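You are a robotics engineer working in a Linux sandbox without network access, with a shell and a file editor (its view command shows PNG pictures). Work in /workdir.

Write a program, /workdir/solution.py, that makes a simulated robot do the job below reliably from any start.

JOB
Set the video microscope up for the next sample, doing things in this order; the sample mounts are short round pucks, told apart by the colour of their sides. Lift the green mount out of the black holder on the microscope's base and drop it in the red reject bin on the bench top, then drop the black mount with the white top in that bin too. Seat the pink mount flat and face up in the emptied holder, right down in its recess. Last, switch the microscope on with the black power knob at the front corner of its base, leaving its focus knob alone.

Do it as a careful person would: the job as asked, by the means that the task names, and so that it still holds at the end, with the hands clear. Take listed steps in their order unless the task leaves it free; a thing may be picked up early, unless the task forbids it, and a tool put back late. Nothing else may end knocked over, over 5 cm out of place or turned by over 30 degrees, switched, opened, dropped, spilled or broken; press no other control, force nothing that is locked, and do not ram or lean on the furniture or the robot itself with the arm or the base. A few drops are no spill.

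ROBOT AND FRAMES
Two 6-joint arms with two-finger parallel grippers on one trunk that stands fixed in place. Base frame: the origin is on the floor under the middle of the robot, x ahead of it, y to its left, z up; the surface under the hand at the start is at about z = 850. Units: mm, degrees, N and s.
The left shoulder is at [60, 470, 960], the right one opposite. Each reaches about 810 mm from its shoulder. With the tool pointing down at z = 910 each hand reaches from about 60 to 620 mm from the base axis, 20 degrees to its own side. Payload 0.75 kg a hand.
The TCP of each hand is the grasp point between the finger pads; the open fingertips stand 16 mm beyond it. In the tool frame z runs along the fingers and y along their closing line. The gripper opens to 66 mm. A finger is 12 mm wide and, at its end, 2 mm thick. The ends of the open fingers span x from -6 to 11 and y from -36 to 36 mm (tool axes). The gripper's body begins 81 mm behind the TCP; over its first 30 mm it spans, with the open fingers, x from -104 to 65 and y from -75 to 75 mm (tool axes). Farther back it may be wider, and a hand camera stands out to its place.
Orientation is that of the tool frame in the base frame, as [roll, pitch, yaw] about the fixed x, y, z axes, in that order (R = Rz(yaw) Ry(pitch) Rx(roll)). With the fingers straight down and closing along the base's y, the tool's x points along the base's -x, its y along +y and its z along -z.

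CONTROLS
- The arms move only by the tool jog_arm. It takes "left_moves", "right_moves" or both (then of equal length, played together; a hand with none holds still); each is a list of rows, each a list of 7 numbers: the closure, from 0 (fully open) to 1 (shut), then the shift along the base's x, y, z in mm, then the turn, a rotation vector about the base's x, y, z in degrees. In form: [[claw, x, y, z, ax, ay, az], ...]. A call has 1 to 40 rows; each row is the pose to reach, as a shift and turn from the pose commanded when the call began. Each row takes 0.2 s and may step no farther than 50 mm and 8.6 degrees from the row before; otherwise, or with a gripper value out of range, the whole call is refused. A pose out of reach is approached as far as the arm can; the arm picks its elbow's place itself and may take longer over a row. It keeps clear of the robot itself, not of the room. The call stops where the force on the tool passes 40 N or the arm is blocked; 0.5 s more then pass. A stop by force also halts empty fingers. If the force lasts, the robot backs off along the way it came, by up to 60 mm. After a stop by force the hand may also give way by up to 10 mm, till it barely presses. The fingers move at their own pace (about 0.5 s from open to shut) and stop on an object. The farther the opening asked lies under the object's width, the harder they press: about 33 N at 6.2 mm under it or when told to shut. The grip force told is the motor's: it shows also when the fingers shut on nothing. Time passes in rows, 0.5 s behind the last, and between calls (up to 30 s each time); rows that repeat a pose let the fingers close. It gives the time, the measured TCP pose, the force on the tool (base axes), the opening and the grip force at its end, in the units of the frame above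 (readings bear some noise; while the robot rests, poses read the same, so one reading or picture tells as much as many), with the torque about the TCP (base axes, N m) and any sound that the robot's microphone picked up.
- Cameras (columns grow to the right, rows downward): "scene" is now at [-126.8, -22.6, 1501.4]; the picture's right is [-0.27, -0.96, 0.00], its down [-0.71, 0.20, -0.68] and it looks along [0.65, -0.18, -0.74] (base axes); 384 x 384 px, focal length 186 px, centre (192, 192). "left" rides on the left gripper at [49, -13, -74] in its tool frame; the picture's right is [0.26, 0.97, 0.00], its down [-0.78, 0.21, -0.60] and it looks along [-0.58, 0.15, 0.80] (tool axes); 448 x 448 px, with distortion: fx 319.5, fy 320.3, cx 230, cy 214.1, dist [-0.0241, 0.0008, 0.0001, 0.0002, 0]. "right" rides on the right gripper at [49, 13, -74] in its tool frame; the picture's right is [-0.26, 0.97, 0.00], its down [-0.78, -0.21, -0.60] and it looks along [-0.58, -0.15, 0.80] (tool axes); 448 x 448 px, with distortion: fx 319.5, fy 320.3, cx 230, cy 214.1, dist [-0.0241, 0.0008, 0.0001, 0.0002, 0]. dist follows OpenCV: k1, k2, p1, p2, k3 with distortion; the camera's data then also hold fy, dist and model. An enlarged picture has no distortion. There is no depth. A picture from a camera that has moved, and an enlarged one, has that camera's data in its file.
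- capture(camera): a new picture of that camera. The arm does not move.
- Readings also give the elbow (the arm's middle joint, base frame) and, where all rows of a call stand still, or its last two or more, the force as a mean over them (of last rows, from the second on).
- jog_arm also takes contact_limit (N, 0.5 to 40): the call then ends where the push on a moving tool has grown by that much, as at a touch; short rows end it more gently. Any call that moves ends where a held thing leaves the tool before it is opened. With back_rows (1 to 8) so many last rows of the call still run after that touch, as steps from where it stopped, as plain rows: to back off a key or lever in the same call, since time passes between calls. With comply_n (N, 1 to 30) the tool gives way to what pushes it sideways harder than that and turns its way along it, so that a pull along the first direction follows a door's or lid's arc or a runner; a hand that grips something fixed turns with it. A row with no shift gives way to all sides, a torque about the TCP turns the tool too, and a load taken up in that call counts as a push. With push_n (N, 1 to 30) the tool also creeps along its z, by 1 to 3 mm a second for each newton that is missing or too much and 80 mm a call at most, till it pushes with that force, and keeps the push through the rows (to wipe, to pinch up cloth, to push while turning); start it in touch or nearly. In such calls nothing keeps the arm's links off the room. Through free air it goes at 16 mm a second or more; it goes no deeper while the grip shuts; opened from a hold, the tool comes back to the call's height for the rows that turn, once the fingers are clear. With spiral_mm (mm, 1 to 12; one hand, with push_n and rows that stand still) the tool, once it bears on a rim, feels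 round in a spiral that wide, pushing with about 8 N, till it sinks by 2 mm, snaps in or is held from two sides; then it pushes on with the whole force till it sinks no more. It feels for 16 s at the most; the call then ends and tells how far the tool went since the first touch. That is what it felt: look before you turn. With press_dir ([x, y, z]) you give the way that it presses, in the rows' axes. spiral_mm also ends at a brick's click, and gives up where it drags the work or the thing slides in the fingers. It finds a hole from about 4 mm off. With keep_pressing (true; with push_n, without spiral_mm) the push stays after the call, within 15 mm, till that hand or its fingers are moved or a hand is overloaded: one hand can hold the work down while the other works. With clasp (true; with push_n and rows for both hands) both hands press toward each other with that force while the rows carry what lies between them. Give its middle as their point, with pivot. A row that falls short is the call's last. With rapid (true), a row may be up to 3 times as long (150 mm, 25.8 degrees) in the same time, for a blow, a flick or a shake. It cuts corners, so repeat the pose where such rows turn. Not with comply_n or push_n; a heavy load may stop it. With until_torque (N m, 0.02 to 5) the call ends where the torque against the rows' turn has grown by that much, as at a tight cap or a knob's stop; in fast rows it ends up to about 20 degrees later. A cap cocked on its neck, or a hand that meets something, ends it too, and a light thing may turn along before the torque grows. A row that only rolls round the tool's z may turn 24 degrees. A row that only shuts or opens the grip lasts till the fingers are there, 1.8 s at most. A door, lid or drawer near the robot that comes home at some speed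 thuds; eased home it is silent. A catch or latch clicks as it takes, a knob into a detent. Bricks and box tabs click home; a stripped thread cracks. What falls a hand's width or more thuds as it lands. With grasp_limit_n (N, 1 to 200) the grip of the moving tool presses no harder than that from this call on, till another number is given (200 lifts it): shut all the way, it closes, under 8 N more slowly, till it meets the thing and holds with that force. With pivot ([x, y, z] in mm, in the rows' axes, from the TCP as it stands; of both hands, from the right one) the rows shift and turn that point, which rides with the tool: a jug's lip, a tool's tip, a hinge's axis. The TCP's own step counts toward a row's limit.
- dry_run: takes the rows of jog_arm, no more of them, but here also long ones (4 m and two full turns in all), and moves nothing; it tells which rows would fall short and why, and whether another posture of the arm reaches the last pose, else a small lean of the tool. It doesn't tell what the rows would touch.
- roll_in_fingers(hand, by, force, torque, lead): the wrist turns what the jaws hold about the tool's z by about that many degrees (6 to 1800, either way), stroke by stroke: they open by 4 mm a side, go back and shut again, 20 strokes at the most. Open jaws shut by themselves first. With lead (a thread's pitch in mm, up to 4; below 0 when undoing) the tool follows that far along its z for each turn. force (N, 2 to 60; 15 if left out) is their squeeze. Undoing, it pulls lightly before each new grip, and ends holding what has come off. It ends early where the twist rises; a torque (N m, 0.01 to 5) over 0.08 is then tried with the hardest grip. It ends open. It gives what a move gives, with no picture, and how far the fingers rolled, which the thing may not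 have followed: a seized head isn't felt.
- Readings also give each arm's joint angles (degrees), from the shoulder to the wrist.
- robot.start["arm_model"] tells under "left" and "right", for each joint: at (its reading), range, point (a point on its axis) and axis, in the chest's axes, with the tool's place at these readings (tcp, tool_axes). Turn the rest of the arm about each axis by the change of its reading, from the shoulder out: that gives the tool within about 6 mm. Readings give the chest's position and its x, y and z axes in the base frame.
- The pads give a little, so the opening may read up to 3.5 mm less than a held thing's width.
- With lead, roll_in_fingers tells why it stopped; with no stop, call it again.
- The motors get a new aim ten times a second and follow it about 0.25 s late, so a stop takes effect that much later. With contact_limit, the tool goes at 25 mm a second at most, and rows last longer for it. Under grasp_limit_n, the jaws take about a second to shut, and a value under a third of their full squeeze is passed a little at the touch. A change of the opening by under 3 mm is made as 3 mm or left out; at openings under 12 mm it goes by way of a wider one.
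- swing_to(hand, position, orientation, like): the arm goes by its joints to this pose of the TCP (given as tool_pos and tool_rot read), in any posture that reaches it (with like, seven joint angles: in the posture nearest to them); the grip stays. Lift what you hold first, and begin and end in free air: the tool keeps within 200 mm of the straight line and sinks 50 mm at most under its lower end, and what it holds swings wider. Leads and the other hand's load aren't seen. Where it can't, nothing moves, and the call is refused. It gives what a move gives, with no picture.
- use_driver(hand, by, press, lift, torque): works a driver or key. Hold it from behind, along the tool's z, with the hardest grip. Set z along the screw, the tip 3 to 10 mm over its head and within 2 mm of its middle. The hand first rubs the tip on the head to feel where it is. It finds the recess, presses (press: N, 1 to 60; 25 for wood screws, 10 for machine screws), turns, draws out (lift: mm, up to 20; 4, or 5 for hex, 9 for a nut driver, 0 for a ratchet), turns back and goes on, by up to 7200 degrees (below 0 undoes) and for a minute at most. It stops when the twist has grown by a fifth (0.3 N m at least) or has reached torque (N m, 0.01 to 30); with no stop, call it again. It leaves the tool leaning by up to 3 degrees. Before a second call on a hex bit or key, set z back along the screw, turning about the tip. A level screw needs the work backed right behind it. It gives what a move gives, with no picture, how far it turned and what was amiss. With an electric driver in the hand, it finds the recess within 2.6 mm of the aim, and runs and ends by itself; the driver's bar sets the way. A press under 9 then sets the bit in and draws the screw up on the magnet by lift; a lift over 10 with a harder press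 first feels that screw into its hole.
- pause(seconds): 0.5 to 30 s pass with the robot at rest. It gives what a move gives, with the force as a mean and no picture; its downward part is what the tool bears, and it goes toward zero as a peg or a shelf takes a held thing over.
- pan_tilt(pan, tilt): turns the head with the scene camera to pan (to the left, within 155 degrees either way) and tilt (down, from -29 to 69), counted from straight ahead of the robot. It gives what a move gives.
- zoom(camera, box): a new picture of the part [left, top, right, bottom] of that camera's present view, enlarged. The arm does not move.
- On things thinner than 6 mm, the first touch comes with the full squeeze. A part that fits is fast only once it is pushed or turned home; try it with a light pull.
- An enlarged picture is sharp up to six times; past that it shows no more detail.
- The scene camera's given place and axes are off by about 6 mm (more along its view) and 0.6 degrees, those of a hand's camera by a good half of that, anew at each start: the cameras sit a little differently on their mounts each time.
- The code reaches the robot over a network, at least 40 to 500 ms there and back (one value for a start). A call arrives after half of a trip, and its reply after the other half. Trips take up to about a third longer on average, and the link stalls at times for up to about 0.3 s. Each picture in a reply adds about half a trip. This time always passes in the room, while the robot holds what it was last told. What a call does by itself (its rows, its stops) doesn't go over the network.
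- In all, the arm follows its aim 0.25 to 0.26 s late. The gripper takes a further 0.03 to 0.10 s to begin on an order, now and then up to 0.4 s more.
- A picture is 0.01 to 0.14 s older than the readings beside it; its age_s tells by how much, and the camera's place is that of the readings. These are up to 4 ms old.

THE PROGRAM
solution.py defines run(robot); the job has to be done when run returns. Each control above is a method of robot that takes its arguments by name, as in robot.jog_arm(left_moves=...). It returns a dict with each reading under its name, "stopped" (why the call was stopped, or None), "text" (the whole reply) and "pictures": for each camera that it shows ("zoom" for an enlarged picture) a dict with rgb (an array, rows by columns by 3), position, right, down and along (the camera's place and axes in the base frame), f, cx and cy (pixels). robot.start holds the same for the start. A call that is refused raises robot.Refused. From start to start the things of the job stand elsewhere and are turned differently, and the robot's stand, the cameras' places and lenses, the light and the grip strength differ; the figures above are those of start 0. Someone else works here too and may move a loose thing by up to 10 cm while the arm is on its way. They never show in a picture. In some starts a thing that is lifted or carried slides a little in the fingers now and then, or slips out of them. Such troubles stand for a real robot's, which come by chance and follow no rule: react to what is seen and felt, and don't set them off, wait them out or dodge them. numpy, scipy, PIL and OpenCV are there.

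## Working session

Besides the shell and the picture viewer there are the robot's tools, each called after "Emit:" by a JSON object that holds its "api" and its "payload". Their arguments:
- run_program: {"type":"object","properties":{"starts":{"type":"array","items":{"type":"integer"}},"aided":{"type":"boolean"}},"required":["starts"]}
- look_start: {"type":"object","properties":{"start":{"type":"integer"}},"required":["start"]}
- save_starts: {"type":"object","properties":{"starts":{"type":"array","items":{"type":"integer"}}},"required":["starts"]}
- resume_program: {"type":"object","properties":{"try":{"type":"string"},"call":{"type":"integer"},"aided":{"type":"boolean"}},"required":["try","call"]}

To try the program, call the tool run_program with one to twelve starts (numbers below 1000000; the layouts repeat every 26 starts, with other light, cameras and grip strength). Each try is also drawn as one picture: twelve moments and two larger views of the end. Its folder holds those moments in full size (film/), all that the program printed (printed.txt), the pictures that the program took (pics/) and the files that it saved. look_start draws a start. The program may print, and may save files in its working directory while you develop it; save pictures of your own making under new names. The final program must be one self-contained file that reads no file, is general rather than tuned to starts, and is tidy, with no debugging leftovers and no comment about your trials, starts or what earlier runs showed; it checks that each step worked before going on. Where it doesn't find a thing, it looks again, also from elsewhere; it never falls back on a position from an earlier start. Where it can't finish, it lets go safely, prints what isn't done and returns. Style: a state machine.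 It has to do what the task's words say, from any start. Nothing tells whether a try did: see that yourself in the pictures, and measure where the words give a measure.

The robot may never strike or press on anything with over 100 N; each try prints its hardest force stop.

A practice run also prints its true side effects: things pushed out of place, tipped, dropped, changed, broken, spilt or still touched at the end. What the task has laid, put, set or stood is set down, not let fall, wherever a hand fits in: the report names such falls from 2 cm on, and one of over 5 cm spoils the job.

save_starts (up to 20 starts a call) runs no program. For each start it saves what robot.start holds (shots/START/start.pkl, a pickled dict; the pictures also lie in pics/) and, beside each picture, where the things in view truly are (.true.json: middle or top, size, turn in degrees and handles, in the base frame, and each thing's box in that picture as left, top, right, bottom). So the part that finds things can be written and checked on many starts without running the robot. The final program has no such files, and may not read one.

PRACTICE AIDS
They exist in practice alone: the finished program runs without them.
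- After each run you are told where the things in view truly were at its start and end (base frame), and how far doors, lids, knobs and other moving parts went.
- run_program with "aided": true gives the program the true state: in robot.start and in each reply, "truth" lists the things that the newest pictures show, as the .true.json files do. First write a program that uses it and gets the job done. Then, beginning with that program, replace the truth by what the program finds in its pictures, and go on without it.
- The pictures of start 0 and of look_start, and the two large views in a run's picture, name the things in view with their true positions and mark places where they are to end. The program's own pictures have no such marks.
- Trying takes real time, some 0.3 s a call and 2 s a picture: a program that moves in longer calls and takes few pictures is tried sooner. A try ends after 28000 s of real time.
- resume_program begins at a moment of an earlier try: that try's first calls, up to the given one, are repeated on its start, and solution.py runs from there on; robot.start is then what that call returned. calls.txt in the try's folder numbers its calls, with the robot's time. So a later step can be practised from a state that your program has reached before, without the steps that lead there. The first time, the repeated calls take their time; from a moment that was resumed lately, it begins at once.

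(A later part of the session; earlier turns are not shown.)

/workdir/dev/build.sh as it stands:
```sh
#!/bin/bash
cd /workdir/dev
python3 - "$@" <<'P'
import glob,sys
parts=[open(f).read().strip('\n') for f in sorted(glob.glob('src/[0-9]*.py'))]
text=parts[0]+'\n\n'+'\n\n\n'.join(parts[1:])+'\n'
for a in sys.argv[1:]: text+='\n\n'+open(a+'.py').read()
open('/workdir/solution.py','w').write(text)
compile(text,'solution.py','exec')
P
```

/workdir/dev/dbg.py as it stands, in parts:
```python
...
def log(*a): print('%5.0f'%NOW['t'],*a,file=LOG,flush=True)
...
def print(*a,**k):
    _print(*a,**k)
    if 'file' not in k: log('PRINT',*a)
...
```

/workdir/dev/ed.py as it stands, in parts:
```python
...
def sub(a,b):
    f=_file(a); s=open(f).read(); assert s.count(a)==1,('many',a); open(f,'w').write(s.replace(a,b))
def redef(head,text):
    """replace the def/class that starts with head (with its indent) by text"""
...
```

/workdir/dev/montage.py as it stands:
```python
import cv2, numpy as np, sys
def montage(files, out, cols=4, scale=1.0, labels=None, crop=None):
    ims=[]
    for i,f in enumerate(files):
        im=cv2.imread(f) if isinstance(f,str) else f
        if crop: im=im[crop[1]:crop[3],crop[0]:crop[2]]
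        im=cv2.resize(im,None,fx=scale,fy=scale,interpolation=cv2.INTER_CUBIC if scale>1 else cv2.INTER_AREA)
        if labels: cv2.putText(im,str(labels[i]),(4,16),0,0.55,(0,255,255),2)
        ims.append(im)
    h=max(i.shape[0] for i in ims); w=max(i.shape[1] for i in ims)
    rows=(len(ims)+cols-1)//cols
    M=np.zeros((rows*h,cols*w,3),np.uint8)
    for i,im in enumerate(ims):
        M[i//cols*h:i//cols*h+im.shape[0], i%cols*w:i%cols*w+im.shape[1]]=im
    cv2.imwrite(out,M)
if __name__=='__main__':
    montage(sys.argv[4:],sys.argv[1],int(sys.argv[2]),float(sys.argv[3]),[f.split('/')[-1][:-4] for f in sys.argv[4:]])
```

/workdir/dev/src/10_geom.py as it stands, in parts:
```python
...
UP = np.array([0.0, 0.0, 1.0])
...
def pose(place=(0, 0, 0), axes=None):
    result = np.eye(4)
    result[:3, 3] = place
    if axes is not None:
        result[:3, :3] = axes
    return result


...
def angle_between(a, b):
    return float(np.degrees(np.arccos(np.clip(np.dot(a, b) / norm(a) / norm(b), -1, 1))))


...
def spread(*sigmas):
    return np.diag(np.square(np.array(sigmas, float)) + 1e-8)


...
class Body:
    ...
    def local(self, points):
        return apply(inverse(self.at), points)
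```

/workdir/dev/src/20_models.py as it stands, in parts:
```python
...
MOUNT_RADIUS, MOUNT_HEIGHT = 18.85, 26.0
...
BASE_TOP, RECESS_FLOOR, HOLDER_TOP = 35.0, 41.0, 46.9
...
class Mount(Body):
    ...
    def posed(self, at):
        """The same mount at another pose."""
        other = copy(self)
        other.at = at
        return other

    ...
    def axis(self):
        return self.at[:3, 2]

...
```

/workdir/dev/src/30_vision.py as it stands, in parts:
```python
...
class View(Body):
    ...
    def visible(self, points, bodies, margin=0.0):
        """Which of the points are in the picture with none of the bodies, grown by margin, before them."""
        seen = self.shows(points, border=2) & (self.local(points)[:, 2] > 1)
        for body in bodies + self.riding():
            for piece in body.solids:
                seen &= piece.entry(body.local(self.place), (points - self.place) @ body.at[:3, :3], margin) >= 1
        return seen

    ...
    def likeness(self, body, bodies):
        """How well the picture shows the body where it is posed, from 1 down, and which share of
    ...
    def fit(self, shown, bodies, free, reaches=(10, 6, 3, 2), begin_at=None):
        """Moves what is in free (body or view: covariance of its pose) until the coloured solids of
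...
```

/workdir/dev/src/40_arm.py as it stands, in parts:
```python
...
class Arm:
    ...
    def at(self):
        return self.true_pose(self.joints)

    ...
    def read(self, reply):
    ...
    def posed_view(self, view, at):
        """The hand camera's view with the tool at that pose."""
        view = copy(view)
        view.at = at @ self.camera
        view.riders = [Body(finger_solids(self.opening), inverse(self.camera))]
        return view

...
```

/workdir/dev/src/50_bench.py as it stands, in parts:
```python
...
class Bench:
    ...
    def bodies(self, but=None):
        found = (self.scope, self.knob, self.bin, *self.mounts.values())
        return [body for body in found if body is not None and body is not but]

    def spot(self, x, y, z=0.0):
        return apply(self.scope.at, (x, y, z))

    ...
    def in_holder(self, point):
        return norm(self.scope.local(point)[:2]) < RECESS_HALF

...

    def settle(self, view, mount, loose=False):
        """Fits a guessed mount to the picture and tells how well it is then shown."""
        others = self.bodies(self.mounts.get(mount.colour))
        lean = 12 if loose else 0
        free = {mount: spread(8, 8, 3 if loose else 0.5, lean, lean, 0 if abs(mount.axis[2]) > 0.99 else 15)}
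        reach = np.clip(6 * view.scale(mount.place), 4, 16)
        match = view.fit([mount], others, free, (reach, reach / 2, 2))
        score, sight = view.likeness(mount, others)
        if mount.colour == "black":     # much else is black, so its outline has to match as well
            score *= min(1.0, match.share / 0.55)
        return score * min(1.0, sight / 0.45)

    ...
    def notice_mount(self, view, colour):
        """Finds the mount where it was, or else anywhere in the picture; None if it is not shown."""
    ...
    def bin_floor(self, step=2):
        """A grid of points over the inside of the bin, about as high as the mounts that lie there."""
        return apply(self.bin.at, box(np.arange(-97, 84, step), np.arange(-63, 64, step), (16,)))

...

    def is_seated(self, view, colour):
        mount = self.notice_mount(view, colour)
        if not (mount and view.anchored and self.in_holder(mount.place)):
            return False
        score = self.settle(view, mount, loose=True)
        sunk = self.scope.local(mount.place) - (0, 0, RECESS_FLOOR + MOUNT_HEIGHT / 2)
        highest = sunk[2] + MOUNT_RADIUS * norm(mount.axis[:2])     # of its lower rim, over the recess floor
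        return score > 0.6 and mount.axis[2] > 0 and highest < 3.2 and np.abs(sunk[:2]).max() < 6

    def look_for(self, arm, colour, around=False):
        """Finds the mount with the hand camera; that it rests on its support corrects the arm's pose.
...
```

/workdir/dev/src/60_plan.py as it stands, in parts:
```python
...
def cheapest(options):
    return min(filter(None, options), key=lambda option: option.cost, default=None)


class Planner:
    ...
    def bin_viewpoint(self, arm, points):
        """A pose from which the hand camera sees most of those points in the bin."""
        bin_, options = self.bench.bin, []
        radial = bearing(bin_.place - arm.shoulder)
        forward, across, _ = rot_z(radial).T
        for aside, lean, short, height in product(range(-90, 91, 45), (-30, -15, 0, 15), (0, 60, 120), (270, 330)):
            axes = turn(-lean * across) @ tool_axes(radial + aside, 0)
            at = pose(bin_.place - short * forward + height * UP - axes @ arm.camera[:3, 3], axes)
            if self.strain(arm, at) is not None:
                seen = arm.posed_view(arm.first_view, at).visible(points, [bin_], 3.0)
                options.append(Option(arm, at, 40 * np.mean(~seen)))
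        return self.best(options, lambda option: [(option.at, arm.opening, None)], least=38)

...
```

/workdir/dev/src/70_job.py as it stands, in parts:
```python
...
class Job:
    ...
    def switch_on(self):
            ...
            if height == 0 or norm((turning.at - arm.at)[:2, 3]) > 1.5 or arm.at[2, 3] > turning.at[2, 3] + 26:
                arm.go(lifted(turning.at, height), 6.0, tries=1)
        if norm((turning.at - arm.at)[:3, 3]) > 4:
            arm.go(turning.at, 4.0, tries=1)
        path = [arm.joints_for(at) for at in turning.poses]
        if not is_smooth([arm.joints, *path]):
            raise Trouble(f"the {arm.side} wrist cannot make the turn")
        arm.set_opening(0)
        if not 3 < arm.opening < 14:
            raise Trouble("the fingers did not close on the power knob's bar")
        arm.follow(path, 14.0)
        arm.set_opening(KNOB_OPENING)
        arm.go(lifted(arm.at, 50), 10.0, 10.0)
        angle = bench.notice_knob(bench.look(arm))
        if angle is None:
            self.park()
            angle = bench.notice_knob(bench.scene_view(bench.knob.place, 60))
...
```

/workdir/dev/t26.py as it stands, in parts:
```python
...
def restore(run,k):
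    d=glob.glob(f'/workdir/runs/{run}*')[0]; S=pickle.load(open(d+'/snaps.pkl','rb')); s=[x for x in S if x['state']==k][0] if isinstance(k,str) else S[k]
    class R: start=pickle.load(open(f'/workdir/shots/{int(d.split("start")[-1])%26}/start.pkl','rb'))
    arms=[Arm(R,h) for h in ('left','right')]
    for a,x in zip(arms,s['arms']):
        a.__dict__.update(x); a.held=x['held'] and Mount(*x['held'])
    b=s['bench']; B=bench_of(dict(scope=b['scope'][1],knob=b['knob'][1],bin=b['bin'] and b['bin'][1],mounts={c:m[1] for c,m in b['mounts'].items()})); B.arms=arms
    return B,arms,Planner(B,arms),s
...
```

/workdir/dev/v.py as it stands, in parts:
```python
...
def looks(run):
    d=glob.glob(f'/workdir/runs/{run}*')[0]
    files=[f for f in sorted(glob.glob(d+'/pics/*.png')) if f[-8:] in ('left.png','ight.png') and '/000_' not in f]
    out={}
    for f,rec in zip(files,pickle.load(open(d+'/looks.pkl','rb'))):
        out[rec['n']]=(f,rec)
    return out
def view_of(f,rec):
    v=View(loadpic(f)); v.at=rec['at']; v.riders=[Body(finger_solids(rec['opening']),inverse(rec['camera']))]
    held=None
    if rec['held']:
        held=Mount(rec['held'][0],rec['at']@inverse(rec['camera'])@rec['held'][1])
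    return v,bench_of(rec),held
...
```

```bash
cd /workdir/dev; cat > t27.py <<'P'
exec(open('/workdir/dev/v.py').read())
import re
for d in sorted(glob.glob('/workdir/runs/01[234]_*')):
    run=d.split('/')[-1]; ns=[int(x) for x in re.findall(r'seated#(\d+)',open(d+'/log.txt').read())]
    if not ns: continue
    L=looks(run); ks=sorted(L); 
    for n in ns:
        v,B,held=view_of(*L[n]); m=B.notice_mount(v,'pink')
        if m is None: print(run,n,None); continue
        others=B.bodies(m)
        s=m.posed(B.scope.at@pose((0,0,54))); ma=v.fit([s],others,{s:spread(3,3,0.3,0,0,0)},(8,5,3,2))
        l=m.posed(s.at); ml=v.fit([l],others,{l:spread(4,4,3,8,8,0)},(8,5,3,2))
        tr=[t for t in L[n][1]['truth'] if 'pink' in json.dumps(t)]
        print(run,n,'cam',B.scope.local(v.place),'seat',B.scope.local(s.place),'sh %.2f lk %.2f'%(ma.share,v.likeness(s,others)[0]),'| loose',B.scope.local(l.place),'t%.1f sh %.2f'%(angle_between(l.axis,UP),ml.share), tr and B.scope.local(np.array(tr[0].get('middle',[0,0,0]))))
P
python3 t27.py
```

```text
012_start0 140 cam [ -44.7 -121.3   80. ] seat [-0.3 -1.5 54.1] sh 0.95 lk 0.99 | loose [-0.4 -1.8 54.1] t0.2 sh 0.95 []
012_start6 186 cam [-38.2 110.8  74.3] seat [-0.1  0.9 54.1] sh 0.93 lk 0.97 | loose [-0.1  0.9 54. ] t0.4 sh 0.91 []
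013_start1 145 cam [ -52.1 -101.4   74.6] seat [-0.5 -0.8 54.1] sh 0.95 lk 1.00 | loose [-0.5 -0.8 54.5] t2.0 sh 0.96 []
013_start13 159 cam [-58.8 107.6  81.4] seat [-0.8  0.3 54.1] sh 0.90 lk 0.98 | loose [-1.9  1.9 55. ] t2.5 sh 0.93 []
013_start2 243 cam [-63.5 108.5  78. ] seat [-0.8  1.  54. ] sh 0.88 lk 0.99 | loose [-0.7  0.8 54.5] t3.1 sh 0.95 []
013_start2 246 cam [-80.4 153.2 107.4] seat [-0.5  0.6 53.9] sh 1.00 lk 0.97 | loose [-0.2  0.2 54. ] t1.1 sh 1.00 []
013_start4 168 cam [-119.3   -8.9   78.2] seat [-1.1  0.6 53.9] sh 0.95 lk 0.98 | loose [-0.9  0.5 53.9] t0.2 sh 0.93 []
013_start4 171 cam [-166.5  -19.9  106.6] seat [-1.   0.5 54. ] sh 0.98 lk 0.96 | loose [-1.1  0.6 54.1] t0.9 sh 1.00 []
013_start5 175 cam [-114.   -20.1   89.7] seat [ 0.1 -0.3 54. ] sh 1.00 lk 0.99 | loose [ 0.1 -0.3 54.1] t0.8 sh 0.98 []
014_start10 178 cam [-115.2  -24.4   84.8] seat [-2.2 -1.2 54. ] sh 0.96 lk 0.99 | loose [-3.1 -1.4 54.3] t0.7 sh 0.94 []
014_start11 221 cam [-118.3  -34.9   79.9] seat [ 0.1  1.9 53.9] sh 0.93 lk 0.98 | loose [ 0.5  2.  53.9] t0.7 sh 0.89 []
014_start12 174 cam [-115.1  -24.7   86.1] seat [-0.8  0.2 54. ] sh 0.96 lk 0.98 | loose [-1.7 -0.  54.7] t2.4 sh 0.96 []
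014_start14 182 cam [-80.7 105.5  71.3] seat [-2.2  0.9 54. ] sh 0.90 lk 0.98 | loose [-2.4  1.3 54. ] t0.6 sh 0.87 []
014_start14 185 cam [-103.   146.3  101.5] seat [-1.8  0.4 53.9] sh 0.97 lk 0.98 | loose [-1.6  0.1 53.8] t0.4 sh 0.95 []
014_start15 137 cam [-80.9 -95.9  83.5] seat [-2.4 -2.8 53.9] sh 0.90 lk 0.98 | loose [-2.7 -3.3 54.1] t0.7 sh 0.95 []
014_start16 139 cam [-121.   -25.8   66.2] seat [ 0.9  0.3 54.1] sh 0.78 lk 0.95 | loose [ 1.   0.2 53.9] t1.0 sh 0.90 []
014_start17 142 cam [-102.7  -72.9   77.3] seat [-1.7 -1.2 53.9] sh 0.95 lk 0.99 | loose [-2.  -1.5 54.1] t1.5 sh 0.97 []
014_start18 139 cam [-120.6  -12.9   68.3] seat [-2.   0.4 53.9] sh 1.00 lk 0.98 | loose [-2.2  0.4 53.7] t0.6 sh 1.00 []
014_start8 200 cam [-74.  109.3  77.4] seat [-0.7  2.1 54.1] sh 0.92 lk 0.98 | loose [-0.8  2.3 55.2] t3.9 sh 0.73 []
014_start9 138 cam [-127.9   25.9   80.2] seat [-0.8  1.2 54. ] sh 0.88 lk 0.99 | loose [-0.7  1.2 54.6] t7.5 sh 0.87 []
014_start9 141 cam [-173.2   39.8  110.1] seat [-1.   1.5 54. ] sh 1.00 lk 0.98 | loose [-2.   1.6 54.4] t0.9 sh 1.00 []
```

```bash
cd /workdir/dev; cp -r src src_old3; python3 - <<'P'
from ed import *
redef('def is_seated(', '''    def is_seated(self, view, colour):
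        """Whether the picture shows the mount face up, with the outline that it has right down in the recess."""
        mount = self.notice_mount(view, colour)
        if not (mount and view.anchored and self.in_holder(mount.place) and mount.axis[2] > 0):
            return False
        seated, others = mount.posed(pose(self.spot(0, 0, RECESS_FLOOR + MOUNT_HEIGHT / 2))), self.bodies(mount)
        match = view.fit([seated], others, {seated: spread(3, 3, 0.3, 0, 0, 0)}, (8, 5, 3, 2))
        off_middle = np.abs(self.scope.local(seated.place)[:2]).max()
        return match.share > 0.75 and view.likeness(seated, others)[0] > 0.92 and off_middle < 4.5
''')
sub('''    def settle(self, view, mount, loose=False):''','''    def settle(self, view, mount):''')
sub('''        lean = 12 if loose else 0
        free = {mount: spread(8, 8, 3 if loose else 0.5, lean, lean, 0 if abs(mount.axis[2]) > 0.99 else 15)}''','''        free = {mount: spread(8, 8, 0.5, 0, 0, 15 * mount.lying)}''')
sub('''if not 3 < arm.opening < 14:''','''if not 3 < arm.opening < 19:''')
sub('''product(range(-90, 91, 45), (-30, -15, 0, 15), (0, 60, 120), (270, 330)):''','''product(range(-90, 91, 45), range(-30, 46, 15), (0, 60, 120, 180), (210, 270, 330)):''')
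P
cat ed.py; cat > t28.py <<'P'
exec(open('/workdir/dev/t26.py').read().split("if __name__")[0])
for run in ['014_start10','014_start11','014_start17','014_start8','013_start3']:
    B,arms,P,s=restore(run,'CHECK_BIN'); un=B.bin_floor(12); N=len(un); out=run
    for _ in range(3):
        t=time.time(); o=cheapest(P.bin_viewpoint(a,un) for a in arms)
        if not o: out+=' None'; break
        un=un[~o.arm.posed_view(o.arm.first_view,o.at).visible(un,[B.bin],3.)]; out+=' | %s c%.0f left %d%% %.1fs %s'%(o.arm.side[0],o.cost,100*len(un)/N,time.time()-t,o.at[:3,3])
        if len(un)<12: break
    print(out)
P
python3 t28.py
```

```text
import glob
def _file(a):
    hits=[f for f in sorted(glob.glob('/workdir/dev/src/*.py')) if a in open(f).read()]
    assert len(hits)==1,(hits,a); return hits[0]
def sub(a,b):
    f=_file(a); s=open(f).read(); assert s.count(a)==1,('many',a); open(f,'w').write(s.replace(a,b))
def redef(head,text):
    """replace the def/class that starts with head (with its indent) by text"""
    f=_file(head); L=open(f).read().split('\n'); i=[k for k,l in enumerate(L) if l.lstrip().startswith(head)]; assert len(i)==1,head; i=i[0]
    ind=len(L[i])-len(L[i].lstrip()); j=i+1
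    while j<len(L) and (not L[j].strip() or len(L[j])-len(L[j].lstrip())>ind): j+=1
    while not L[j-1].strip(): j-=1
    L[i:j]=text.strip('\n').split('\n') if text.strip() else []
    if not text.strip() and i<len(L) and not L[i].strip(): del L[i]
    open(f,'w').write('\n'.join(L))
014_start10 | r c16 left 30% 0.2s [ 524.9 -184.6 1058.9] | r c31 left 20% 0.2s [ 586.2 -231.8 1110.9] | r c25 left 11% 0.2s [ 557.4 -143.1 1061.1]
014_start11 | r c24 left 55% 0.1s [ 584.6 -209.2 1118.5] | r c25 left 28% 0.1s [ 533.1 -119.  1061. ] | r c40 left 26% 0.1s [ 544.7 -111.9 1135.3]
014_start17 | r c11 left 21% 0.4s [ 423.7 -137.4 1118.7] | r c13 left 6% 0.4s [ 462.6 -152.5 1106.4]
014_start8 | r c8 left 19% 0.4s [ 454.9 -234.6 1046.4] | r c10 left 3% 0.4s [ 468.8 -199.2 1046.4]
013_start3 | l c8 left 18% 0.6s [ 335.6   42.3 1062.7] | l c11 left 3% 0.5s [ 336.     2.2 1055.5]
```

```bash
cd /workdir/dev; sed -i "s/wrap(Bench,'is_seated'.*/wrap(Bench,'is_seated',lambda s,r,p,v,c:log('   seated#%d'%NOW['n'],r))/" dbg.py; ./build.sh dbg
```

```text
(no output)
```

Emit:
{"api": "run_program", "payload": {"starts": [15,3,7,13,19,20,21,22,23,24,25,11], "aided": true}}

```text
start 15: the program ran to its end; ended at 325 s after 162 calls; force stops 0; side effects: none; picture: runs/015_start15/film.png
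truly, at the start (base frame, mm): rough mount middle [640.0, -20.0, 904.0], turned 0.0 degrees; micrograph bench reject bin top [589.0, -376.0, 853.0], turned -100.0 degrees; rough mount middle [365.0, -53.0, 863.0], turned -131.0 degrees; polished mount middle [352.0, -195.0, 863.0], turned 153.0 degrees; video microscope stage top [640.0, -20.0, 891.0], turned -90.0 degrees; video microscope power switch middle [540.0, 50.0, 896.0], turned to 0.0 degrees (shut 0.0, open 90.0); polished mount middle [430.0, 150.0, 863.0], turned 0.0 degrees; video microscope capture button middle [540.0, -190.0, 892.0], slid to -0.0 (shut 0.0, open 5.0); polisher speed dial middle [505.0, 305.0, 951.0], turned to 0.0 degrees (shut 0.0, open 120.0); housing dryer heat dial middle [520.0, -515.0, 951.0], turned to 0.0 degrees (shut 0.0, open 120.0); reject bin middle [579.0, -374.0, 900.0], turned -100.0 degrees; video microscope focus dial middle [640.0, -140.0, 896.0], turned to 0.0 degrees (shut 0.0, open 120.0)
truly, at the end (base frame, mm): rough mount middle [553.0, -367.0, 866.0], turned -72.0 degrees; micrograph bench reject bin top [589.0, -376.0, 853.0], turned -100.0 degrees; rough mount middle [620.0, -396.0, 866.0], turned 139.0 degrees; polished mount middle [638.0, -23.0, 904.0], turned -99.0 degrees; video microscope stage top [640.0, -20.0, 891.0], turned -90.0 degrees; video microscope power switch middle [540.0, 50.0, 896.0], turned to 90.0 degrees (shut 0.0, open 90.0); housing dryer heat dial middle [520.0, -515.0, 951.0], turned to 0.0 degrees (shut 0.0, open 120.0); polisher speed dial middle [505.0, 305.0, 951.0], turned to 0.0 degrees (shut 0.0, open 120.0); housing dryer lid middle [640.0, -650.0, 991.0], turned to -0.0 degrees (shut 0.0, open 85.0)
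truly, parts that move: video microscope power switch turns from 0 (shut) to 90 (open) degrees: 0 at the start, 0 to 90 on the way, 90 at the end; video microscope capture button slides from 0 (shut) to 5 (open) mm: -0 at the start, -0 to -0 on the way, -0 at the end; polisher speed dial turns from 0 (shut) to 120 (open) degrees: 0 at the start, 0 to 0 on the way, 0 at the end; housing dryer heat dial turns from 0 (shut) to 120 (open) degrees: 0 at the start, 0 to 0 on the way, 0 at the end; video microscope focus dial turns from 0 (shut) to 120 (open) degrees: 0 at the start, 0 to 0 on the way, 0 at the end; housing dryer lid turns from 0 (shut) to 85 (open) degrees: -0 at the start, -0 to -0 on the way, -0 at the end; micrograph bench left drawer slides from 0 (shut) to 340 (open) mm: 0 at the start, 0 to 0 on the way, 0 at the end; polisher wheel turns from 0 (shut) to 360 (open) degrees: 0 at the start, 0 to 0 on the way, 0 at the end
The job is done.

start 3: the program ran to its end; ended at 290 s after 165 calls; force stops 0; side effects: none; picture: runs/015_start3/film.png
truly, at the start (base frame, mm): rough mount middle [590.0, 280.0, 904.0], turned 0.0 degrees; rough mount middle [368.0, 106.0, 863.0], turned -173.0 degrees; polished mount middle [308.0, -28.0, 863.0], turned 156.0 degrees; video microscope stage top [590.0, 280.0, 891.0], turned -90.0 degrees; video microscope power switch middle [490.0, 350.0, 896.0], turned to 0.0 degrees (shut 0.0, open 90.0); polished mount middle [380.0, 450.0, 863.0], turned 0.0 degrees; housing dryer lid middle [590.0, -350.0, 991.0], turned to -0.0 degrees (shut 0.0, open 85.0); polisher speed dial middle [455.0, 605.0, 951.0], turned to 0.0 degrees (shut 0.0, open 120.0); housing dryer heat dial middle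 [470.0, -215.0, 951.0], turned to 0.0 degrees (shut 0.0, open 120.0)
truly, at the end (base frame, mm): polished mount middle [590.0, 278.0, 904.0], turned -151.0 degrees; video microscope stage top [590.0, 280.0, 891.0], turned -90.0 degrees; video microscope power switch middle [490.0, 350.0, 896.0], turned to 90.0 degrees (shut 0.0, open 90.0); polisher speed dial middle [455.0, 605.0, 951.0], turned to 0.0 degrees (shut 0.0, open 120.0); polished mount middle [380.0, 450.0, 863.0], turned 0.0 degrees; housing dryer lid middle [590.0, -350.0, 991.0], turned to -0.0 degrees (shut 0.0, open 85.0); polisher wheel middle [620.0, 730.0, 949.0], turned to 0.0 degrees (shut 0.0, open 360.0)
truly, parts that move: video microscope power switch turns from 0 (shut) to 90 (open) degrees: 0 at the start, 0 to 90 on the way, 90 at the end; housing dryer lid turns from 0 (shut) to 85 (open) degrees: -0 at the start, -0 to -0 on the way, -0 at the end; polisher speed dial turns from 0 (shut) to 120 (open) degrees: 0 at the start, 0 to 0 on the way, 0 at the end; housing dryer heat dial turns from 0 (shut) to 120 (open) degrees: 0 at the start, 0 to 0 on the way, 0 at the end; polisher wheel turns from 0 (shut) to 360 (open) degrees: 0 at the start, 0 to 0 on the way, 0 at the end; video microscope capture button slides from 0 (shut) to 5 (open) mm: -0 at the start, -0 to -0 on the way, -0 at the end; video microscope focus dial turns from 0 (shut) to 120 (open) degrees: 0 at the start, 0 to 0 on the way, 0 at the end; micrograph bench left drawer slides from 0 (shut) to 340 (open) mm: 0 at the start, 0 to 0 on the way, 0 at the end
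The job is done.

start 7: the program ran to its end; ended at 256 s after 158 calls; force stops 0; side effects: none; picture: runs/015_start7/film.png
truly, at the start (base frame, mm): rough mount middle [640.0, -20.0, 904.0], turned 0.0 degrees; micrograph bench reject bin top [638.0, -379.0, 853.0], turned -90.0 degrees; rough mount middle [388.0, -154.0, 863.0], turned -32.0 degrees; polished mount middle [451.0, -212.0, 863.0], turned 154.0 degrees; video microscope stage top [640.0, -20.0, 891.0], turned -90.0 degrees; video microscope power switch middle [540.0, 50.0, 896.0], turned to 0.0 degrees (shut 0.0, open 90.0); polished mount middle [430.0, 150.0, 863.0], turned 0.0 degrees; polisher speed dial middle [505.0, 305.0, 951.0], turned to 0.0 degrees (shut 0.0, open 120.0); video microscope capture button middle [540.0, -190.0, 892.0], slid to -0.0 (shut 0.0, open 5.0)
truly, at the end (base frame, mm): rough mount middle [603.0, -429.0, 871.0], turned -20.0 degrees; micrograph bench reject bin top [636.0, -380.0, 853.0], turned -90.0 degrees; rough mount middle [589.0, -375.0, 866.0], turned -66.0 degrees; polished mount middle [638.0, -19.0, 904.0], turned -87.0 degrees; video microscope stage top [640.0, -20.0, 891.0], turned -90.0 degrees; video microscope power switch middle [540.0, 50.0, 896.0], turned to 90.0 degrees (shut 0.0, open 90.0); housing dryer heat dial middle [520.0, -515.0, 951.0], turned to 0.0 degrees (shut 0.0, open 120.0); polisher speed dial middle [505.0, 305.0, 951.0], turned to 0.0 degrees (shut 0.0, open 120.0); housing dryer lid middle [640.0, -650.0, 991.0], turned to -0.0 degrees (shut 0.0, open 85.0)
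truly, parts that move: video microscope power switch turns from 0 (shut) to 90 (open) degrees: 0 at the start, 0 to 90 on the way, 90 at the end; polisher speed dial turns from 0 (shut) to 120 (open) degrees: 0 at the start, 0 to 0 on the way, 0 at the end; video microscope capture button slides from 0 (shut) to 5 (open) mm: -0 at the start, -0 to -0 on the way, -0 at the end; housing dryer heat dial turns from 0 (shut) to 120 (open) degrees: 0 at the start, 0 to 0 on the way, 0 at the end; housing dryer lid turns from 0 (shut) to 85 (open) degrees: -0 at the start, -0 to -0 on the way, -0 at the end; micrograph bench left drawer slides from 0 (shut) to 340 (open) mm: 0 at the start, 0 to 0 on the way, 0 at the end; polisher wheel turns from 0 (shut) to 360 (open) degrees: 0 at the start, 0 to 0 on the way, 0 at the end; video microscope focus dial turns from 0 (shut) to 120 (open) degrees: 0 at the start, 0 to 0 on the way, 0 at the end
The job is done.

start 13: the program ran to its end; ended at 270 s after 166 calls; force stops 0; side effects: none; picture: runs/015_start13/film.png
truly, at the start (base frame, mm): rough mount middle [590.0, 30.0, 904.0], turned 0.0 degrees; rough mount middle [338.0, -97.0, 863.0], turned -159.0 degrees; polished mount middle [324.0, -171.0, 863.0], turned -180.0 degrees; video microscope stage top [590.0, 30.0, 891.0], turned -90.0 degrees; video microscope power switch middle [490.0, 100.0, 896.0], turned to 0.0 degrees (shut 0.0, open 90.0); polished mount middle [380.0, 200.0, 863.0], turned 0.0 degrees; video microscope capture button middle [490.0, -140.0, 892.0], slid to -0.0 (shut 0.0, open 5.0); polisher speed dial middle [455.0, 355.0, 951.0], turned to 0.0 degrees (shut 0.0, open 120.0); reject bin middle [498.0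, -297.0, 900.0], turned -69.0 degrees; video microscope focus dial middle [590.0, -90.0, 896.0], turned to 0.0 degrees (shut 0.0, open 120.0); housing dryer heat dial middle [470.0, -465.0, 951.0], turned to 0.0 degrees (shut 0.0, open 120.0)
truly, at the end (base frame, mm): rough mount middle [480.0, -303.0, 866.0], turned -4.0 degrees; polished mount middle [588.0, 32.0, 904.0], turned -150.0 degrees; video microscope stage top [590.0, 30.0, 891.0], turned -90.0 degrees; video microscope power switch middle [490.0, 100.0, 896.0], turned to 90.0 degrees (shut 0.0, open 90.0); housing dryer heat dial middle [470.0, -465.0, 951.0], turned to 0.0 degrees (shut 0.0, open 120.0); polisher speed dial middle [455.0, 355.0, 951.0], turned to 0.0 degrees (shut 0.0, open 120.0); housing dryer lid middle [590.0, -600.0, 991.0], turned to -0.0 degrees (shut 0.0, open 85.0); polisher wheel middle [620.0, 480.0, 949.0], turned to 0.0 degrees (shut 0.0, open 360.0)
truly, parts that move: video microscope power switch turns from 0 (shut) to 90 (open) degrees: 0 at the start, 0 to 90 on the way, 90 at the end; video microscope capture button slides from 0 (shut) to 5 (open) mm: -0 at the start, -0 to -0 on the way, -0 at the end; polisher speed dial turns from 0 (shut) to 120 (open) degrees: 0 at the start, 0 to 0 on the way, 0 at the end; video microscope focus dial turns from 0 (shut) to 120 (open) degrees: 0 at the start, 0 to 0 on the way, 0 at the end; housing dryer heat dial turns from 0 (shut) to 120 (open) degrees: 0 at the start, 0 to 0 on the way, 0 at the end; polisher wheel turns from 0 (shut) to 360 (open) degrees: 0 at the start, 0 to 0 on the way, 0 at the end; housing dryer lid turns from 0 (shut) to 85 (open) degrees: -0 at the start, -0 to -0 on the way, -0 at the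 end; micrograph bench left drawer slides from 0 (shut) to 340 (open) mm: 0 at the start, 0 to 0 on the way, 0 at the end
The job is done.

start 19: the program ran to its end; ended at 259 s after 161 calls; force stops 0; side effects: none; picture: runs/015_start19/film.png
truly, at the start (base frame, mm): rough mount middle [690.0, 180.0, 904.0], turned 0.0 degrees; rough mount middle [424.0, -4.0, 863.0], turned -49.0 degrees; polished mount middle [551.0, -64.0, 863.0], turned 96.0 degrees; video microscope stage top [690.0, 180.0, 891.0], turned -90.0 degrees; video microscope power switch middle [590.0, 250.0, 896.0], turned to 0.0 degrees (shut 0.0, open 90.0); housing dryer heat dial middle [570.0, -315.0, 951.0], turned to 0.0 degrees (shut 0.0, open 120.0); polisher speed dial middle [555.0, 505.0, 951.0], turned to 0.0 degrees (shut 0.0, open 120.0); housing dryer lid middle [690.0, -450.0, 991.0], turned to -0.0 degrees (shut 0.0, open 85.0)
truly, at the end (base frame, mm): rough mount middle [582.0, -175.0, 866.0], turned -145.0 degrees; rough mount middle [424.0, -4.0, 863.0], turned -49.0 degrees; polished mount middle [551.0, -64.0, 863.0], turned 96.0 degrees; video microscope stage top [690.0, 180.0, 891.0], turned -90.0 degrees; video microscope power switch middle [590.0, 250.0, 896.0], turned to 0.0 degrees (shut 0.0, open 90.0); polisher speed dial middle [555.0, 505.0, 951.0], turned to 0.0 degrees (shut 0.0, open 120.0); polished mount middle [480.0, 350.0, 863.0], turned 0.0 degrees; housing dryer heat dial middle [570.0, -315.0, 951.0], turned to 0.0 degrees (shut 0.0, open 120.0); housing dryer lid middle [690.0, -450.0, 991.0], turned to -0.0 degrees (shut 0.0, open 85.0)
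truly, parts that move: video microscope power switch turns from 0 (shut) to 90 (open) degrees: 0 at the start, 0 to 0 on the way, 0 at the end; housing dryer heat dial turns from 0 (shut) to 120 (open) degrees: 0 at the start, 0 to 0 on the way, 0 at the end; polisher speed dial turns from 0 (shut) to 120 (open) degrees: 0 at the start, 0 to 0 on the way, 0 at the end; housing dryer lid turns from 0 (shut) to 85 (open) degrees: -0 at the start, -0 to -0 on the way, -0 at the end; video microscope capture button slides from 0 (shut) to 5 (open) mm: -0 at the start, -0 to -0 on the way, -0 at the end; video microscope focus dial turns from 0 (shut) to 120 (open) degrees: 0 at the start, 0 to 0 on the way, 0 at the end; micrograph bench left drawer slides from 0 (shut) to 340 (open) mm: 0 at the start, 0 to 0 on the way, 0 at the end; polisher wheel turns from 0 (shut) to 360 (open) degrees: 0 at the start, 0 to 0 on the way, 0 at the end
PICK: the black mount is no longer there
PICK: the black mount is no longer there
PICK: the black mount is no longer there
Not done: the black mount is not in the reject bin; the pink mount is not seated in the holder; the microscope is not switched on.

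start 20: the program ran to its end; ended at 341 s after 197 calls; force stops 0; side effects: none; picture: runs/015_start20/film.png
truly, at the start (base frame, mm): rough mount middle [640.0, 130.0, 904.0], turned 0.0 degrees; micrograph bench reject bin top [573.0, -203.0, 853.0], turned -76.0 degrees; rough mount middle [377.0, 112.0, 863.0], turned 96.0 degrees; polished mount middle [399.0, -68.0, 863.0], turned 59.0 degrees; video microscope stage top [640.0, 130.0, 891.0], turned -90.0 degrees; video microscope power switch middle [540.0, 200.0, 896.0], turned to 0.0 degrees (shut 0.0, open 90.0); housing dryer heat dial middle [520.0, -365.0, 951.0], turned to 0.0 degrees (shut 0.0, open 120.0); polished mount middle [430.0, 300.0, 863.0], turned 0.0 degrees; housing dryer lid middle [640.0, -500.0, 991.0], turned to -0.0 degrees (shut 0.0, open 85.0); polisher speed dial middle [505.0, 455.0, 951.0], turned to 0.0 degrees (shut 0.0, open 120.0)
truly, at the end (base frame, mm): rough mount middle [541.0, -213.0, 871.0], turned -67.0 degrees; micrograph bench reject bin top [573.0, -203.0, 853.0], turned -76.0 degrees; rough mount middle [511.0, -234.0, 872.0], turned -68.0 degrees; polished mount middle [638.0, 131.0, 904.0], turned 75.0 degrees; video microscope stage top [640.0, 130.0, 891.0], turned -90.0 degrees; video microscope power switch middle [540.0, 200.0, 896.0], turned to 90.0 degrees (shut 0.0, open 90.0); polisher speed dial middle [505.0, 455.0, 951.0], turned to 0.0 degrees (shut 0.0, open 120.0); housing dryer heat dial middle [520.0, -365.0, 951.0], turned to 0.0 degrees (shut 0.0, open 120.0); housing dryer lid middle [640.0, -500.0, 991.0], turned to -0.0 degrees (shut 0.0, open 85.0); polished mount middle [430.0, 300.0, 863.0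], turned 0.0 degrees; polisher wheel middle [670.0, 580.0, 949.0], turned to 0.0 degrees (shut 0.0, open 360.0)
truly, parts that move: video microscope power switch turns from 0 (shut) to 90 (open) degrees: 0 at the start, 0 to 90 on the way, 90 at the end; housing dryer heat dial turns from 0 (shut) to 120 (open) degrees: 0 at the start, 0 to 0 on the way, 0 at the end; housing dryer lid turns from 0 (shut) to 85 (open) degrees: -0 at the start, -0 to -0 on the way, -0 at the end; polisher speed dial turns from 0 (shut) to 120 (open) degrees: 0 at the start, 0 to 0 on the way, 0 at the end; polisher wheel turns from 0 (shut) to 360 (open) degrees: 0 at the start, 0 to 0 on the way, 0 at the end; video microscope capture button slides from 0 (shut) to 5 (open) mm: -0 at the start, -0 to -0 on the way, -0 at the end; video microscope focus dial turns from 0 (shut) to 120 (open) degrees: 0 at the start, 0 to 0 on the way, 0 at the end; micrograph bench left drawer slides from 0 (shut) to 340 (open) mm: 0 at the start, 0 to 0 on the way, 0 at the end
The job is done.

start 21: the program ran to its end; ended at 365 s after 204 calls; force stops 0; side effects: none; picture: runs/015_start21/film.png
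truly, at the start (base frame, mm): rough mount middle [640.0, 130.0, 904.0], turned 0.0 degrees; micrograph bench reject bin top [520.0, -230.0, 853.0], turned 90.0 degrees; rough mount middle [440.0, 108.0, 863.0], turned 77.0 degrees; polished mount middle [446.0, -79.0, 863.0], turned 102.0 degrees; video microscope stage top [640.0, 130.0, 891.0], turned -90.0 degrees; video microscope power switch middle [540.0, 200.0, 896.0], turned to 0.0 degrees (shut 0.0, open 90.0); polished mount middle [430.0, 300.0, 863.0], turned 0.0 degrees; video microscope capture button middle [540.0, -40.0, 892.0], slid to -0.0 (shut 0.0, open 5.0); reject bin middle [530.0, -230.0, 900.0], turned 90.0 degrees; polisher speed dial middle [505.0, 455.0, 951.0], turned to 0.0 degrees (shut 0.0, open 120.0); housing dryer heat dial middle [520.0, -365.0, 951.0], turned to 0.0 degrees (shut 0.0, open 120.0)
truly, at the end (base frame, mm): rough mount middle [567.0, -275.0, 872.0], turned -48.0 degrees; micrograph bench reject bin top [518.0, -230.0, 853.0], turned 90.0 degrees; polished mount middle [638.0, 130.0, 904.0], turned 125.0 degrees; video microscope stage top [640.0, 130.0, 891.0], turned -90.0 degrees; video microscope power switch middle [540.0, 200.0, 896.0], turned to 90.0 degrees (shut 0.0, open 90.0); polisher speed dial middle [505.0, 455.0, 951.0], turned to 0.0 degrees (shut 0.0, open 120.0); housing dryer heat dial middle [520.0, -365.0, 951.0], turned to 0.0 degrees (shut 0.0, open 120.0); housing dryer lid middle [640.0, -500.0, 991.0], turned to -0.0 degrees (shut 0.0, open 85.0); polished mount middle [430.0, 300.0, 863.0], turned 0.0 degrees; polisher wheel middle [670.0, 580.0, 949.0], turned to 0.0 degrees (shut 0.0, open 360.0)
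truly, parts that move: video microscope power switch turns from 0 (shut) to 90 (open) degrees: 0 at the start, 0 to 90 on the way, 90 at the end; video microscope capture button slides from 0 (shut) to 5 (open) mm: -0 at the start, -0 to -0 on the way, -0 at the end; polisher speed dial turns from 0 (shut) to 120 (open) degrees: 0 at the start, 0 to 0 on the way, 0 at the end; housing dryer heat dial turns from 0 (shut) to 120 (open) degrees: 0 at the start, 0 to 0 on the way, 0 at the end; polisher wheel turns from 0 (shut) to 360 (open) degrees: 0 at the start, 0 to 0 on the way, 0 at the end; housing dryer lid turns from 0 (shut) to 85 (open) degrees: -0 at the start, -0 to -0 on the way, -0 at the end; video microscope focus dial turns from 0 (shut) to 120 (open) degrees: 0 at the start, 0 to 0 on the way, 0 at the end; micrograph bench left drawer slides from 0 (shut) to 340 (open) mm: 0 at the start, 0 to 0 on the way, 0 at the end
The job is done.

start 22: the program ran to its end; ended at 358 s after 228 calls; force stops 0; side effects: none; picture: runs/015_start22/film.png
truly, at the start (base frame, mm): rough mount middle [640.0, 30.0, 904.0], turned 0.0 degrees; rough mount middle [421.0, 4.0, 863.0], turned -73.0 degrees; polished mount middle [368.0, -218.0, 863.0], turned 143.0 degrees; video microscope stage top [640.0, 30.0, 891.0], turned -90.0 degrees; video microscope power switch middle [540.0, 100.0, 896.0], turned to 0.0 degrees (shut 0.0, open 90.0); polished mount middle [430.0, 200.0, 863.0], turned 0.0 degrees; video microscope capture button middle [540.0, -140.0, 892.0], slid to -0.0 (shut 0.0, open 5.0); polisher speed dial middle [505.0, 355.0, 951.0], turned to 0.0 degrees (shut 0.0, open 120.0); reject bin middle [571.0,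 -312.0, 900.0], turned -179.0 degrees; housing dryer heat dial middle [520.0, -465.0, 951.0], turned to 0.0 degrees (shut 0.0, open 120.0); video microscope focus dial middle [640.0, -90.0, 896.0], turned to 0.0 degrees (shut 0.0, open 120.0)
truly, at the end (base frame, mm): rough mount middle [580.0, -320.0, 866.0], turned -31.0 degrees; polished mount middle [639.0, 29.0, 904.0], turned 143.0 degrees; video microscope stage top [640.0, 30.0, 891.0], turned -90.0 degrees; video microscope power switch middle [540.0, 100.0, 896.0], turned to 90.0 degrees (shut 0.0, open 90.0); housing dryer heat dial middle [520.0, -465.0, 951.0], turned to 0.0 degrees (shut 0.0, open 120.0); polisher speed dial middle [505.0, 355.0, 951.0], turned to 0.0 degrees (shut 0.0, open 120.0); housing dryer lid middle [640.0, -600.0, 991.0], turned to -0.0 degrees (shut 0.0, open 85.0)
truly, parts that move: video microscope power switch turns from 0 (shut) to 90 (open) degrees: 0 at the start, 0 to 90 on the way, 90 at the end; video microscope capture button slides from 0 (shut) to 5 (open) mm: -0 at the start, -0 to -0 on the way, -0 at the end; polisher speed dial turns from 0 (shut) to 120 (open) degrees: 0 at the start, 0 to 0 on the way, 0 at the end; housing dryer heat dial turns from 0 (shut) to 120 (open) degrees: 0 at the start, 0 to 0 on the way, 0 at the end; video microscope focus dial turns from 0 (shut) to 120 (open) degrees: 0 at the start, 0 to 0 on the way, 0 at the end; housing dryer lid turns from 0 (shut) to 85 (open) degrees: -0 at the start, -0 to -0 on the way, -0 at the end; micrograph bench left drawer slides from 0 (shut) to 340 (open) mm: 0 at the start, 0 to 0 on the way, 0 at the end; polisher wheel turns from 0 (shut) to 360 (open) degrees: 0 at the start, 0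 to 0 on the way, 0 at the end
The job is done.

start 23: the program ran to its end; ended at 271 s after 160 calls; force stops 0; side effects: none; picture: runs/015_start23/film.png
truly, at the start (base frame, mm): rough mount middle [590.0, 280.0, 904.0], turned 0.0 degrees; micrograph bench reject bin top [586.0, -55.0, 853.0], turned -74.0 degrees; rough mount middle [360.0, 105.0, 863.0], turned -123.0 degrees; polished mount middle [368.0, -45.0, 863.0], turned -106.0 degrees; video microscope stage top [590.0, 280.0, 891.0], turned -90.0 degrees; video microscope power switch middle [490.0, 350.0, 896.0], turned to 0.0 degrees (shut 0.0, open 90.0); polished mount middle [380.0, 450.0, 863.0], turned 0.0 degrees; polisher speed dial middle [455.0, 605.0, 951.0], turned to 0.0 degrees (shut 0.0, open 120.0); housing dryer lid middle [590.0, -350.0, 991.0], turned to -0.0 degrees (shut 0.0, open 85.0); housing dryer heat dial middle [470.0, -215.0, 951.0], turned to 0.0 degrees (shut 0.0, open 120.0); video microscope focus dial middle [590.0, 160.0, 896.0], turned to 0.0 degrees (shut 0.0, open 120.0)
truly, at the end (base frame, mm): rough mount middle [526.0, -21.0, 872.0], turned -165.0 degrees; micrograph bench reject bin top [586.0, -55.0, 853.0], turned -74.0 degrees; rough mount middle [529.0, -72.0, 866.0], turned 153.0 degrees; polished mount middle [590.0, 279.0, 904.0], turned -65.0 degrees; video microscope stage top [590.0, 280.0, 891.0], turned -90.0 degrees; video microscope power switch middle [490.0, 350.0, 896.0], turned to 90.0 degrees (shut 0.0, open 90.0); polisher speed dial middle [455.0, 605.0, 951.0], turned to 0.0 degrees (shut 0.0, open 120.0); polished mount middle [380.0, 450.0, 863.0], turned 0.0 degrees; housing dryer lid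 middle [590.0, -350.0, 991.0], turned to -0.0 degrees (shut 0.0, open 85.0); polisher wheel middle [620.0, 730.0, 949.0], turned to 0.0 degrees (shut 0.0, open 360.0); housing dryer heat dial middle [470.0, -215.0, 951.0], turned to 0.0 degrees (shut 0.0, open 120.0)
truly, parts that move: video microscope power switch turns from 0 (shut) to 90 (open) degrees: 0 at the start, 0 to 90 on the way, 90 at the end; polisher speed dial turns from 0 (shut) to 120 (open) degrees: 0 at the start, 0 to 0 on the way, 0 at the end; housing dryer lid turns from 0 (shut) to 85 (open) degrees: -0 at the start, -0 to -0 on the way, -0 at the end; housing dryer heat dial turns from 0 (shut) to 120 (open) degrees: 0 at the start, 0 to 0 on the way, 0 at the end; video microscope focus dial turns from 0 (shut) to 120 (open) degrees: 0 at the start, 0 to 0 on the way, 0 at the end; polisher wheel turns from 0 (shut) to 360 (open) degrees: 0 at the start, 0 to 0 on the way, 0 at the end; video microscope capture button slides from 0 (shut) to 5 (open) mm: -0 at the start, -0 to -0 on the way, -0 at the end; micrograph bench left drawer slides from 0 (shut) to 340 (open) mm: 0 at the start, 0 to 0 on the way, 0 at the end
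The job is done.

start 24: the program ran to its end; ended at 290 s after 169 calls; force stops 0; side effects: none; picture: runs/015_start24/film.png
truly, at the start (base frame, mm): rough mount middle [590.0, 30.0, 904.0], turned 0.0 degrees; rough mount middle [388.0, -119.0, 863.0], turned 69.0 degrees; polished mount middle [471.0, -290.0, 863.0], turned 98.0 degrees; video microscope stage top [590.0, 30.0, 891.0], turned -90.0 degrees; video microscope capture button middle [490.0, -140.0, 892.0], slid to -0.0 (shut 0.0, open 5.0); housing dryer heat dial middle [470.0, -465.0, 951.0], turned to 0.0 degrees (shut 0.0, open 120.0); polisher speed dial middle [455.0, 355.0, 951.0], turned to 0.0 degrees (shut 0.0, open 120.0); video microscope focus dial middle [590.0, -90.0, 896.0], turned to 0.0 degrees (shut 0.0, open 120.0); reject bin middle [590.0, -295.0, 900.0], turned -179.0 degrees; polisher wheel middle [620.0, 480.0, 949.0], turned to 0.0 degrees (shut 0.0, open 360.0)
truly, at the end (base frame, mm): polished mount middle [590.0, 28.0, 904.0], turned -143.0 degrees; video microscope stage top [590.0, 30.0, 891.0], turned -90.0 degrees; video microscope power switch middle [490.0, 100.0, 896.0], turned to 90.0 degrees (shut 0.0, open 90.0); housing dryer heat dial middle [470.0, -465.0, 951.0], turned to 0.0 degrees (shut 0.0, open 120.0); polisher speed dial middle [455.0, 355.0, 951.0], turned to 0.0 degrees (shut 0.0, open 120.0); housing dryer lid middle [590.0, -600.0, 991.0], turned to -0.0 degrees (shut 0.0, open 85.0); polisher wheel middle [620.0, 480.0, 949.0], turned to 0.0 degrees (shut 0.0, open 360.0)
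truly, parts that move: video microscope capture button slides from 0 (shut) to 5 (open) mm: -0 at the start, -0 to -0 on the way, -0 at the end; housing dryer heat dial turns from 0 (shut) to 120 (open) degrees: 0 at the start, 0 to 0 on the way, 0 at the end; polisher speed dial turns from 0 (shut) to 120 (open) degrees: 0 at the start, 0 to 0 on the way, 0 at the end; video microscope focus dial turns from 0 (shut) to 120 (open) degrees: 0 at the start, 0 to 0 on the way, 0 at the end; polisher wheel turns from 0 (shut) to 360 (open) degrees: 0 at the start, 0 to 0 on the way, 0 at the end; housing dryer lid turns from 0 (shut) to 85 (open) degrees: -0 at the start, -0 to -0 on the way, -0 at the end; video microscope power switch turns from 0 (shut) to 90 (open) degrees: 0 at the start, 0 to 90 on the way, 90 at the end; micrograph bench left drawer slides from 0 (shut) to 340 (open) mm: 0 at the start, 0 to 0 on the way, 0 at the end
The job is done.

start 25: the program ran to its end; ended at 333 s after 189 calls; force stops 0; side effects: none; picture: runs/015_start25/film.png
truly, at the start (base frame, mm): rough mount middle [690.0, 280.0, 904.0], turned 0.0 degrees; rough mount middle [442.0, 201.0, 863.0], turned -85.0 degrees; polished mount middle [408.0, 24.0, 863.0], turned -132.0 degrees; video microscope stage top [690.0, 280.0, 891.0], turned -90.0 degrees; video microscope power switch middle [590.0, 350.0, 896.0], turned to 0.0 degrees (shut 0.0, open 90.0); video microscope capture button middle [590.0, 110.0, 892.0], slid to -0.0 (shut 0.0, open 5.0); polished mount middle [480.0, 450.0, 863.0], turned 0.0 degrees; housing dryer heat dial middle [570.0, -215.0, 951.0], turned to 0.0 degrees (shut 0.0, open 120.0); housing dryer lid middle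 [690.0, -350.0, 991.0], turned to -0.0 degrees (shut 0.0, open 85.0)
truly, at the end (base frame, mm): rough mount middle [586.0, -101.0, 866.0], turned 143.0 degrees; polished mount middle [690.0, 280.0, 904.0], turned -2.0 degrees; video microscope stage top [690.0, 280.0, 891.0], turned -90.0 degrees; video microscope power switch middle [590.0, 350.0, 896.0], turned to 90.0 degrees (shut 0.0, open 90.0); polisher speed dial middle [555.0, 605.0, 951.0], turned to 0.0 degrees (shut 0.0, open 120.0); polished mount middle [480.0, 450.0, 863.0], turned 0.0 degrees
truly, parts that move: video microscope power switch turns from 0 (shut) to 90 (open) degrees: 0 at the start, 0 to 90 on the way, 90 at the end; video microscope capture button slides from 0 (shut) to 5 (open) mm: -0 at the start, -0 to -0 on the way, -0 at the end; housing dryer heat dial turns from 0 (shut) to 120 (open) degrees: 0 at the start, 0 to 0 on the way, 0 at the end; housing dryer lid turns from 0 (shut) to 85 (open) degrees: -0 at the start, -0 to -0 on the way, -0 at the end; polisher speed dial turns from 0 (shut) to 120 (open) degrees: 0 at the start, 0 to 0 on the way, 0 at the end; video microscope focus dial turns from 0 (shut) to 120 (open) degrees: 0 at the start, 0 to 0 on the way, 0 at the end; micrograph bench left drawer slides from 0 (shut) to 340 (open) mm: 0 at the start, 0 to 0 on the way, 0 at the end; polisher wheel turns from 0 (shut) to 360 (open) degrees: 0 at the start, 0 to 0 on the way, 0 at the end
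The green mount was let go in the bin and lies nowhere else, though it is not seen there.
The job is done.

start 11: the program ran to its end; ended at 459 s after 254 calls; force stops 0; side effects: none; picture: runs/015_start11/film.png
truly, at the start (base frame, mm): rough mount middle [740.0, 230.0, 904.0], turned 0.0 degrees; rough mount middle [522.0, 179.0, 863.0], turned -83.0 degrees; polished mount middle [477.0, -68.0, 863.0], turned -111.0 degrees; video microscope stage top [740.0, 230.0, 891.0], turned -90.0 degrees; video microscope power switch middle [640.0, 300.0, 896.0], turned to 0.0 degrees (shut 0.0, open 90.0); polished mount middle [530.0, 400.0, 863.0], turned 0.0 degrees; housing dryer heat dial middle [620.0, -265.0, 951.0], turned to 0.0 degrees (shut 0.0, open 120.0)
truly, at the end (base frame, mm): polished mount middle [739.0, 229.0, 904.0], turned -80.0 degrees; video microscope stage top [740.0, 230.0, 891.0], turned -90.0 degrees; video microscope power switch middle [640.0, 300.0, 896.0], turned to 90.0 degrees (shut 0.0, open 90.0); polisher speed dial middle [605.0, 555.0, 951.0], turned to 0.0 degrees (shut 0.0, open 120.0); polished mount middle [530.0, 400.0, 863.0], turned 0.0 degrees
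truly, parts that move: video microscope power switch turns from 0 (shut) to 90 (open) degrees: 0 at the start, 0 to 90 on the way, 90 at the end; housing dryer heat dial turns from 0 (shut) to 120 (open) degrees: 0 at the start, 0 to 0 on the way, 0 at the end; polisher speed dial turns from 0 (shut) to 120 (open) degrees: 0 at the start, 0 to 0 on the way, 0 at the end; video microscope capture button slides from 0 (shut) to 5 (open) mm: -0 at the start, -0 to -0 on the way, -0 at the end; video microscope focus dial turns from 0 (shut) to 120 (open) degrees: 0 at the start, 0 to 0 on the way, 0 at the end; micrograph bench left drawer slides from 0 (shut) to 340 (open) mm: 0 at the start, 0 to 0 on the way, 0 at the end; housing dryer lid turns from 0 (shut) to 85 (open) degrees: -0 at the start, -0 to -0 on the way, -0 at the end; polisher wheel turns from 0 (shut) to 360 (open) degrees: 0 at the start, 0 to 0 on the way, 0 at the end
PICK: the green mount is no longer there
The job is done.
```

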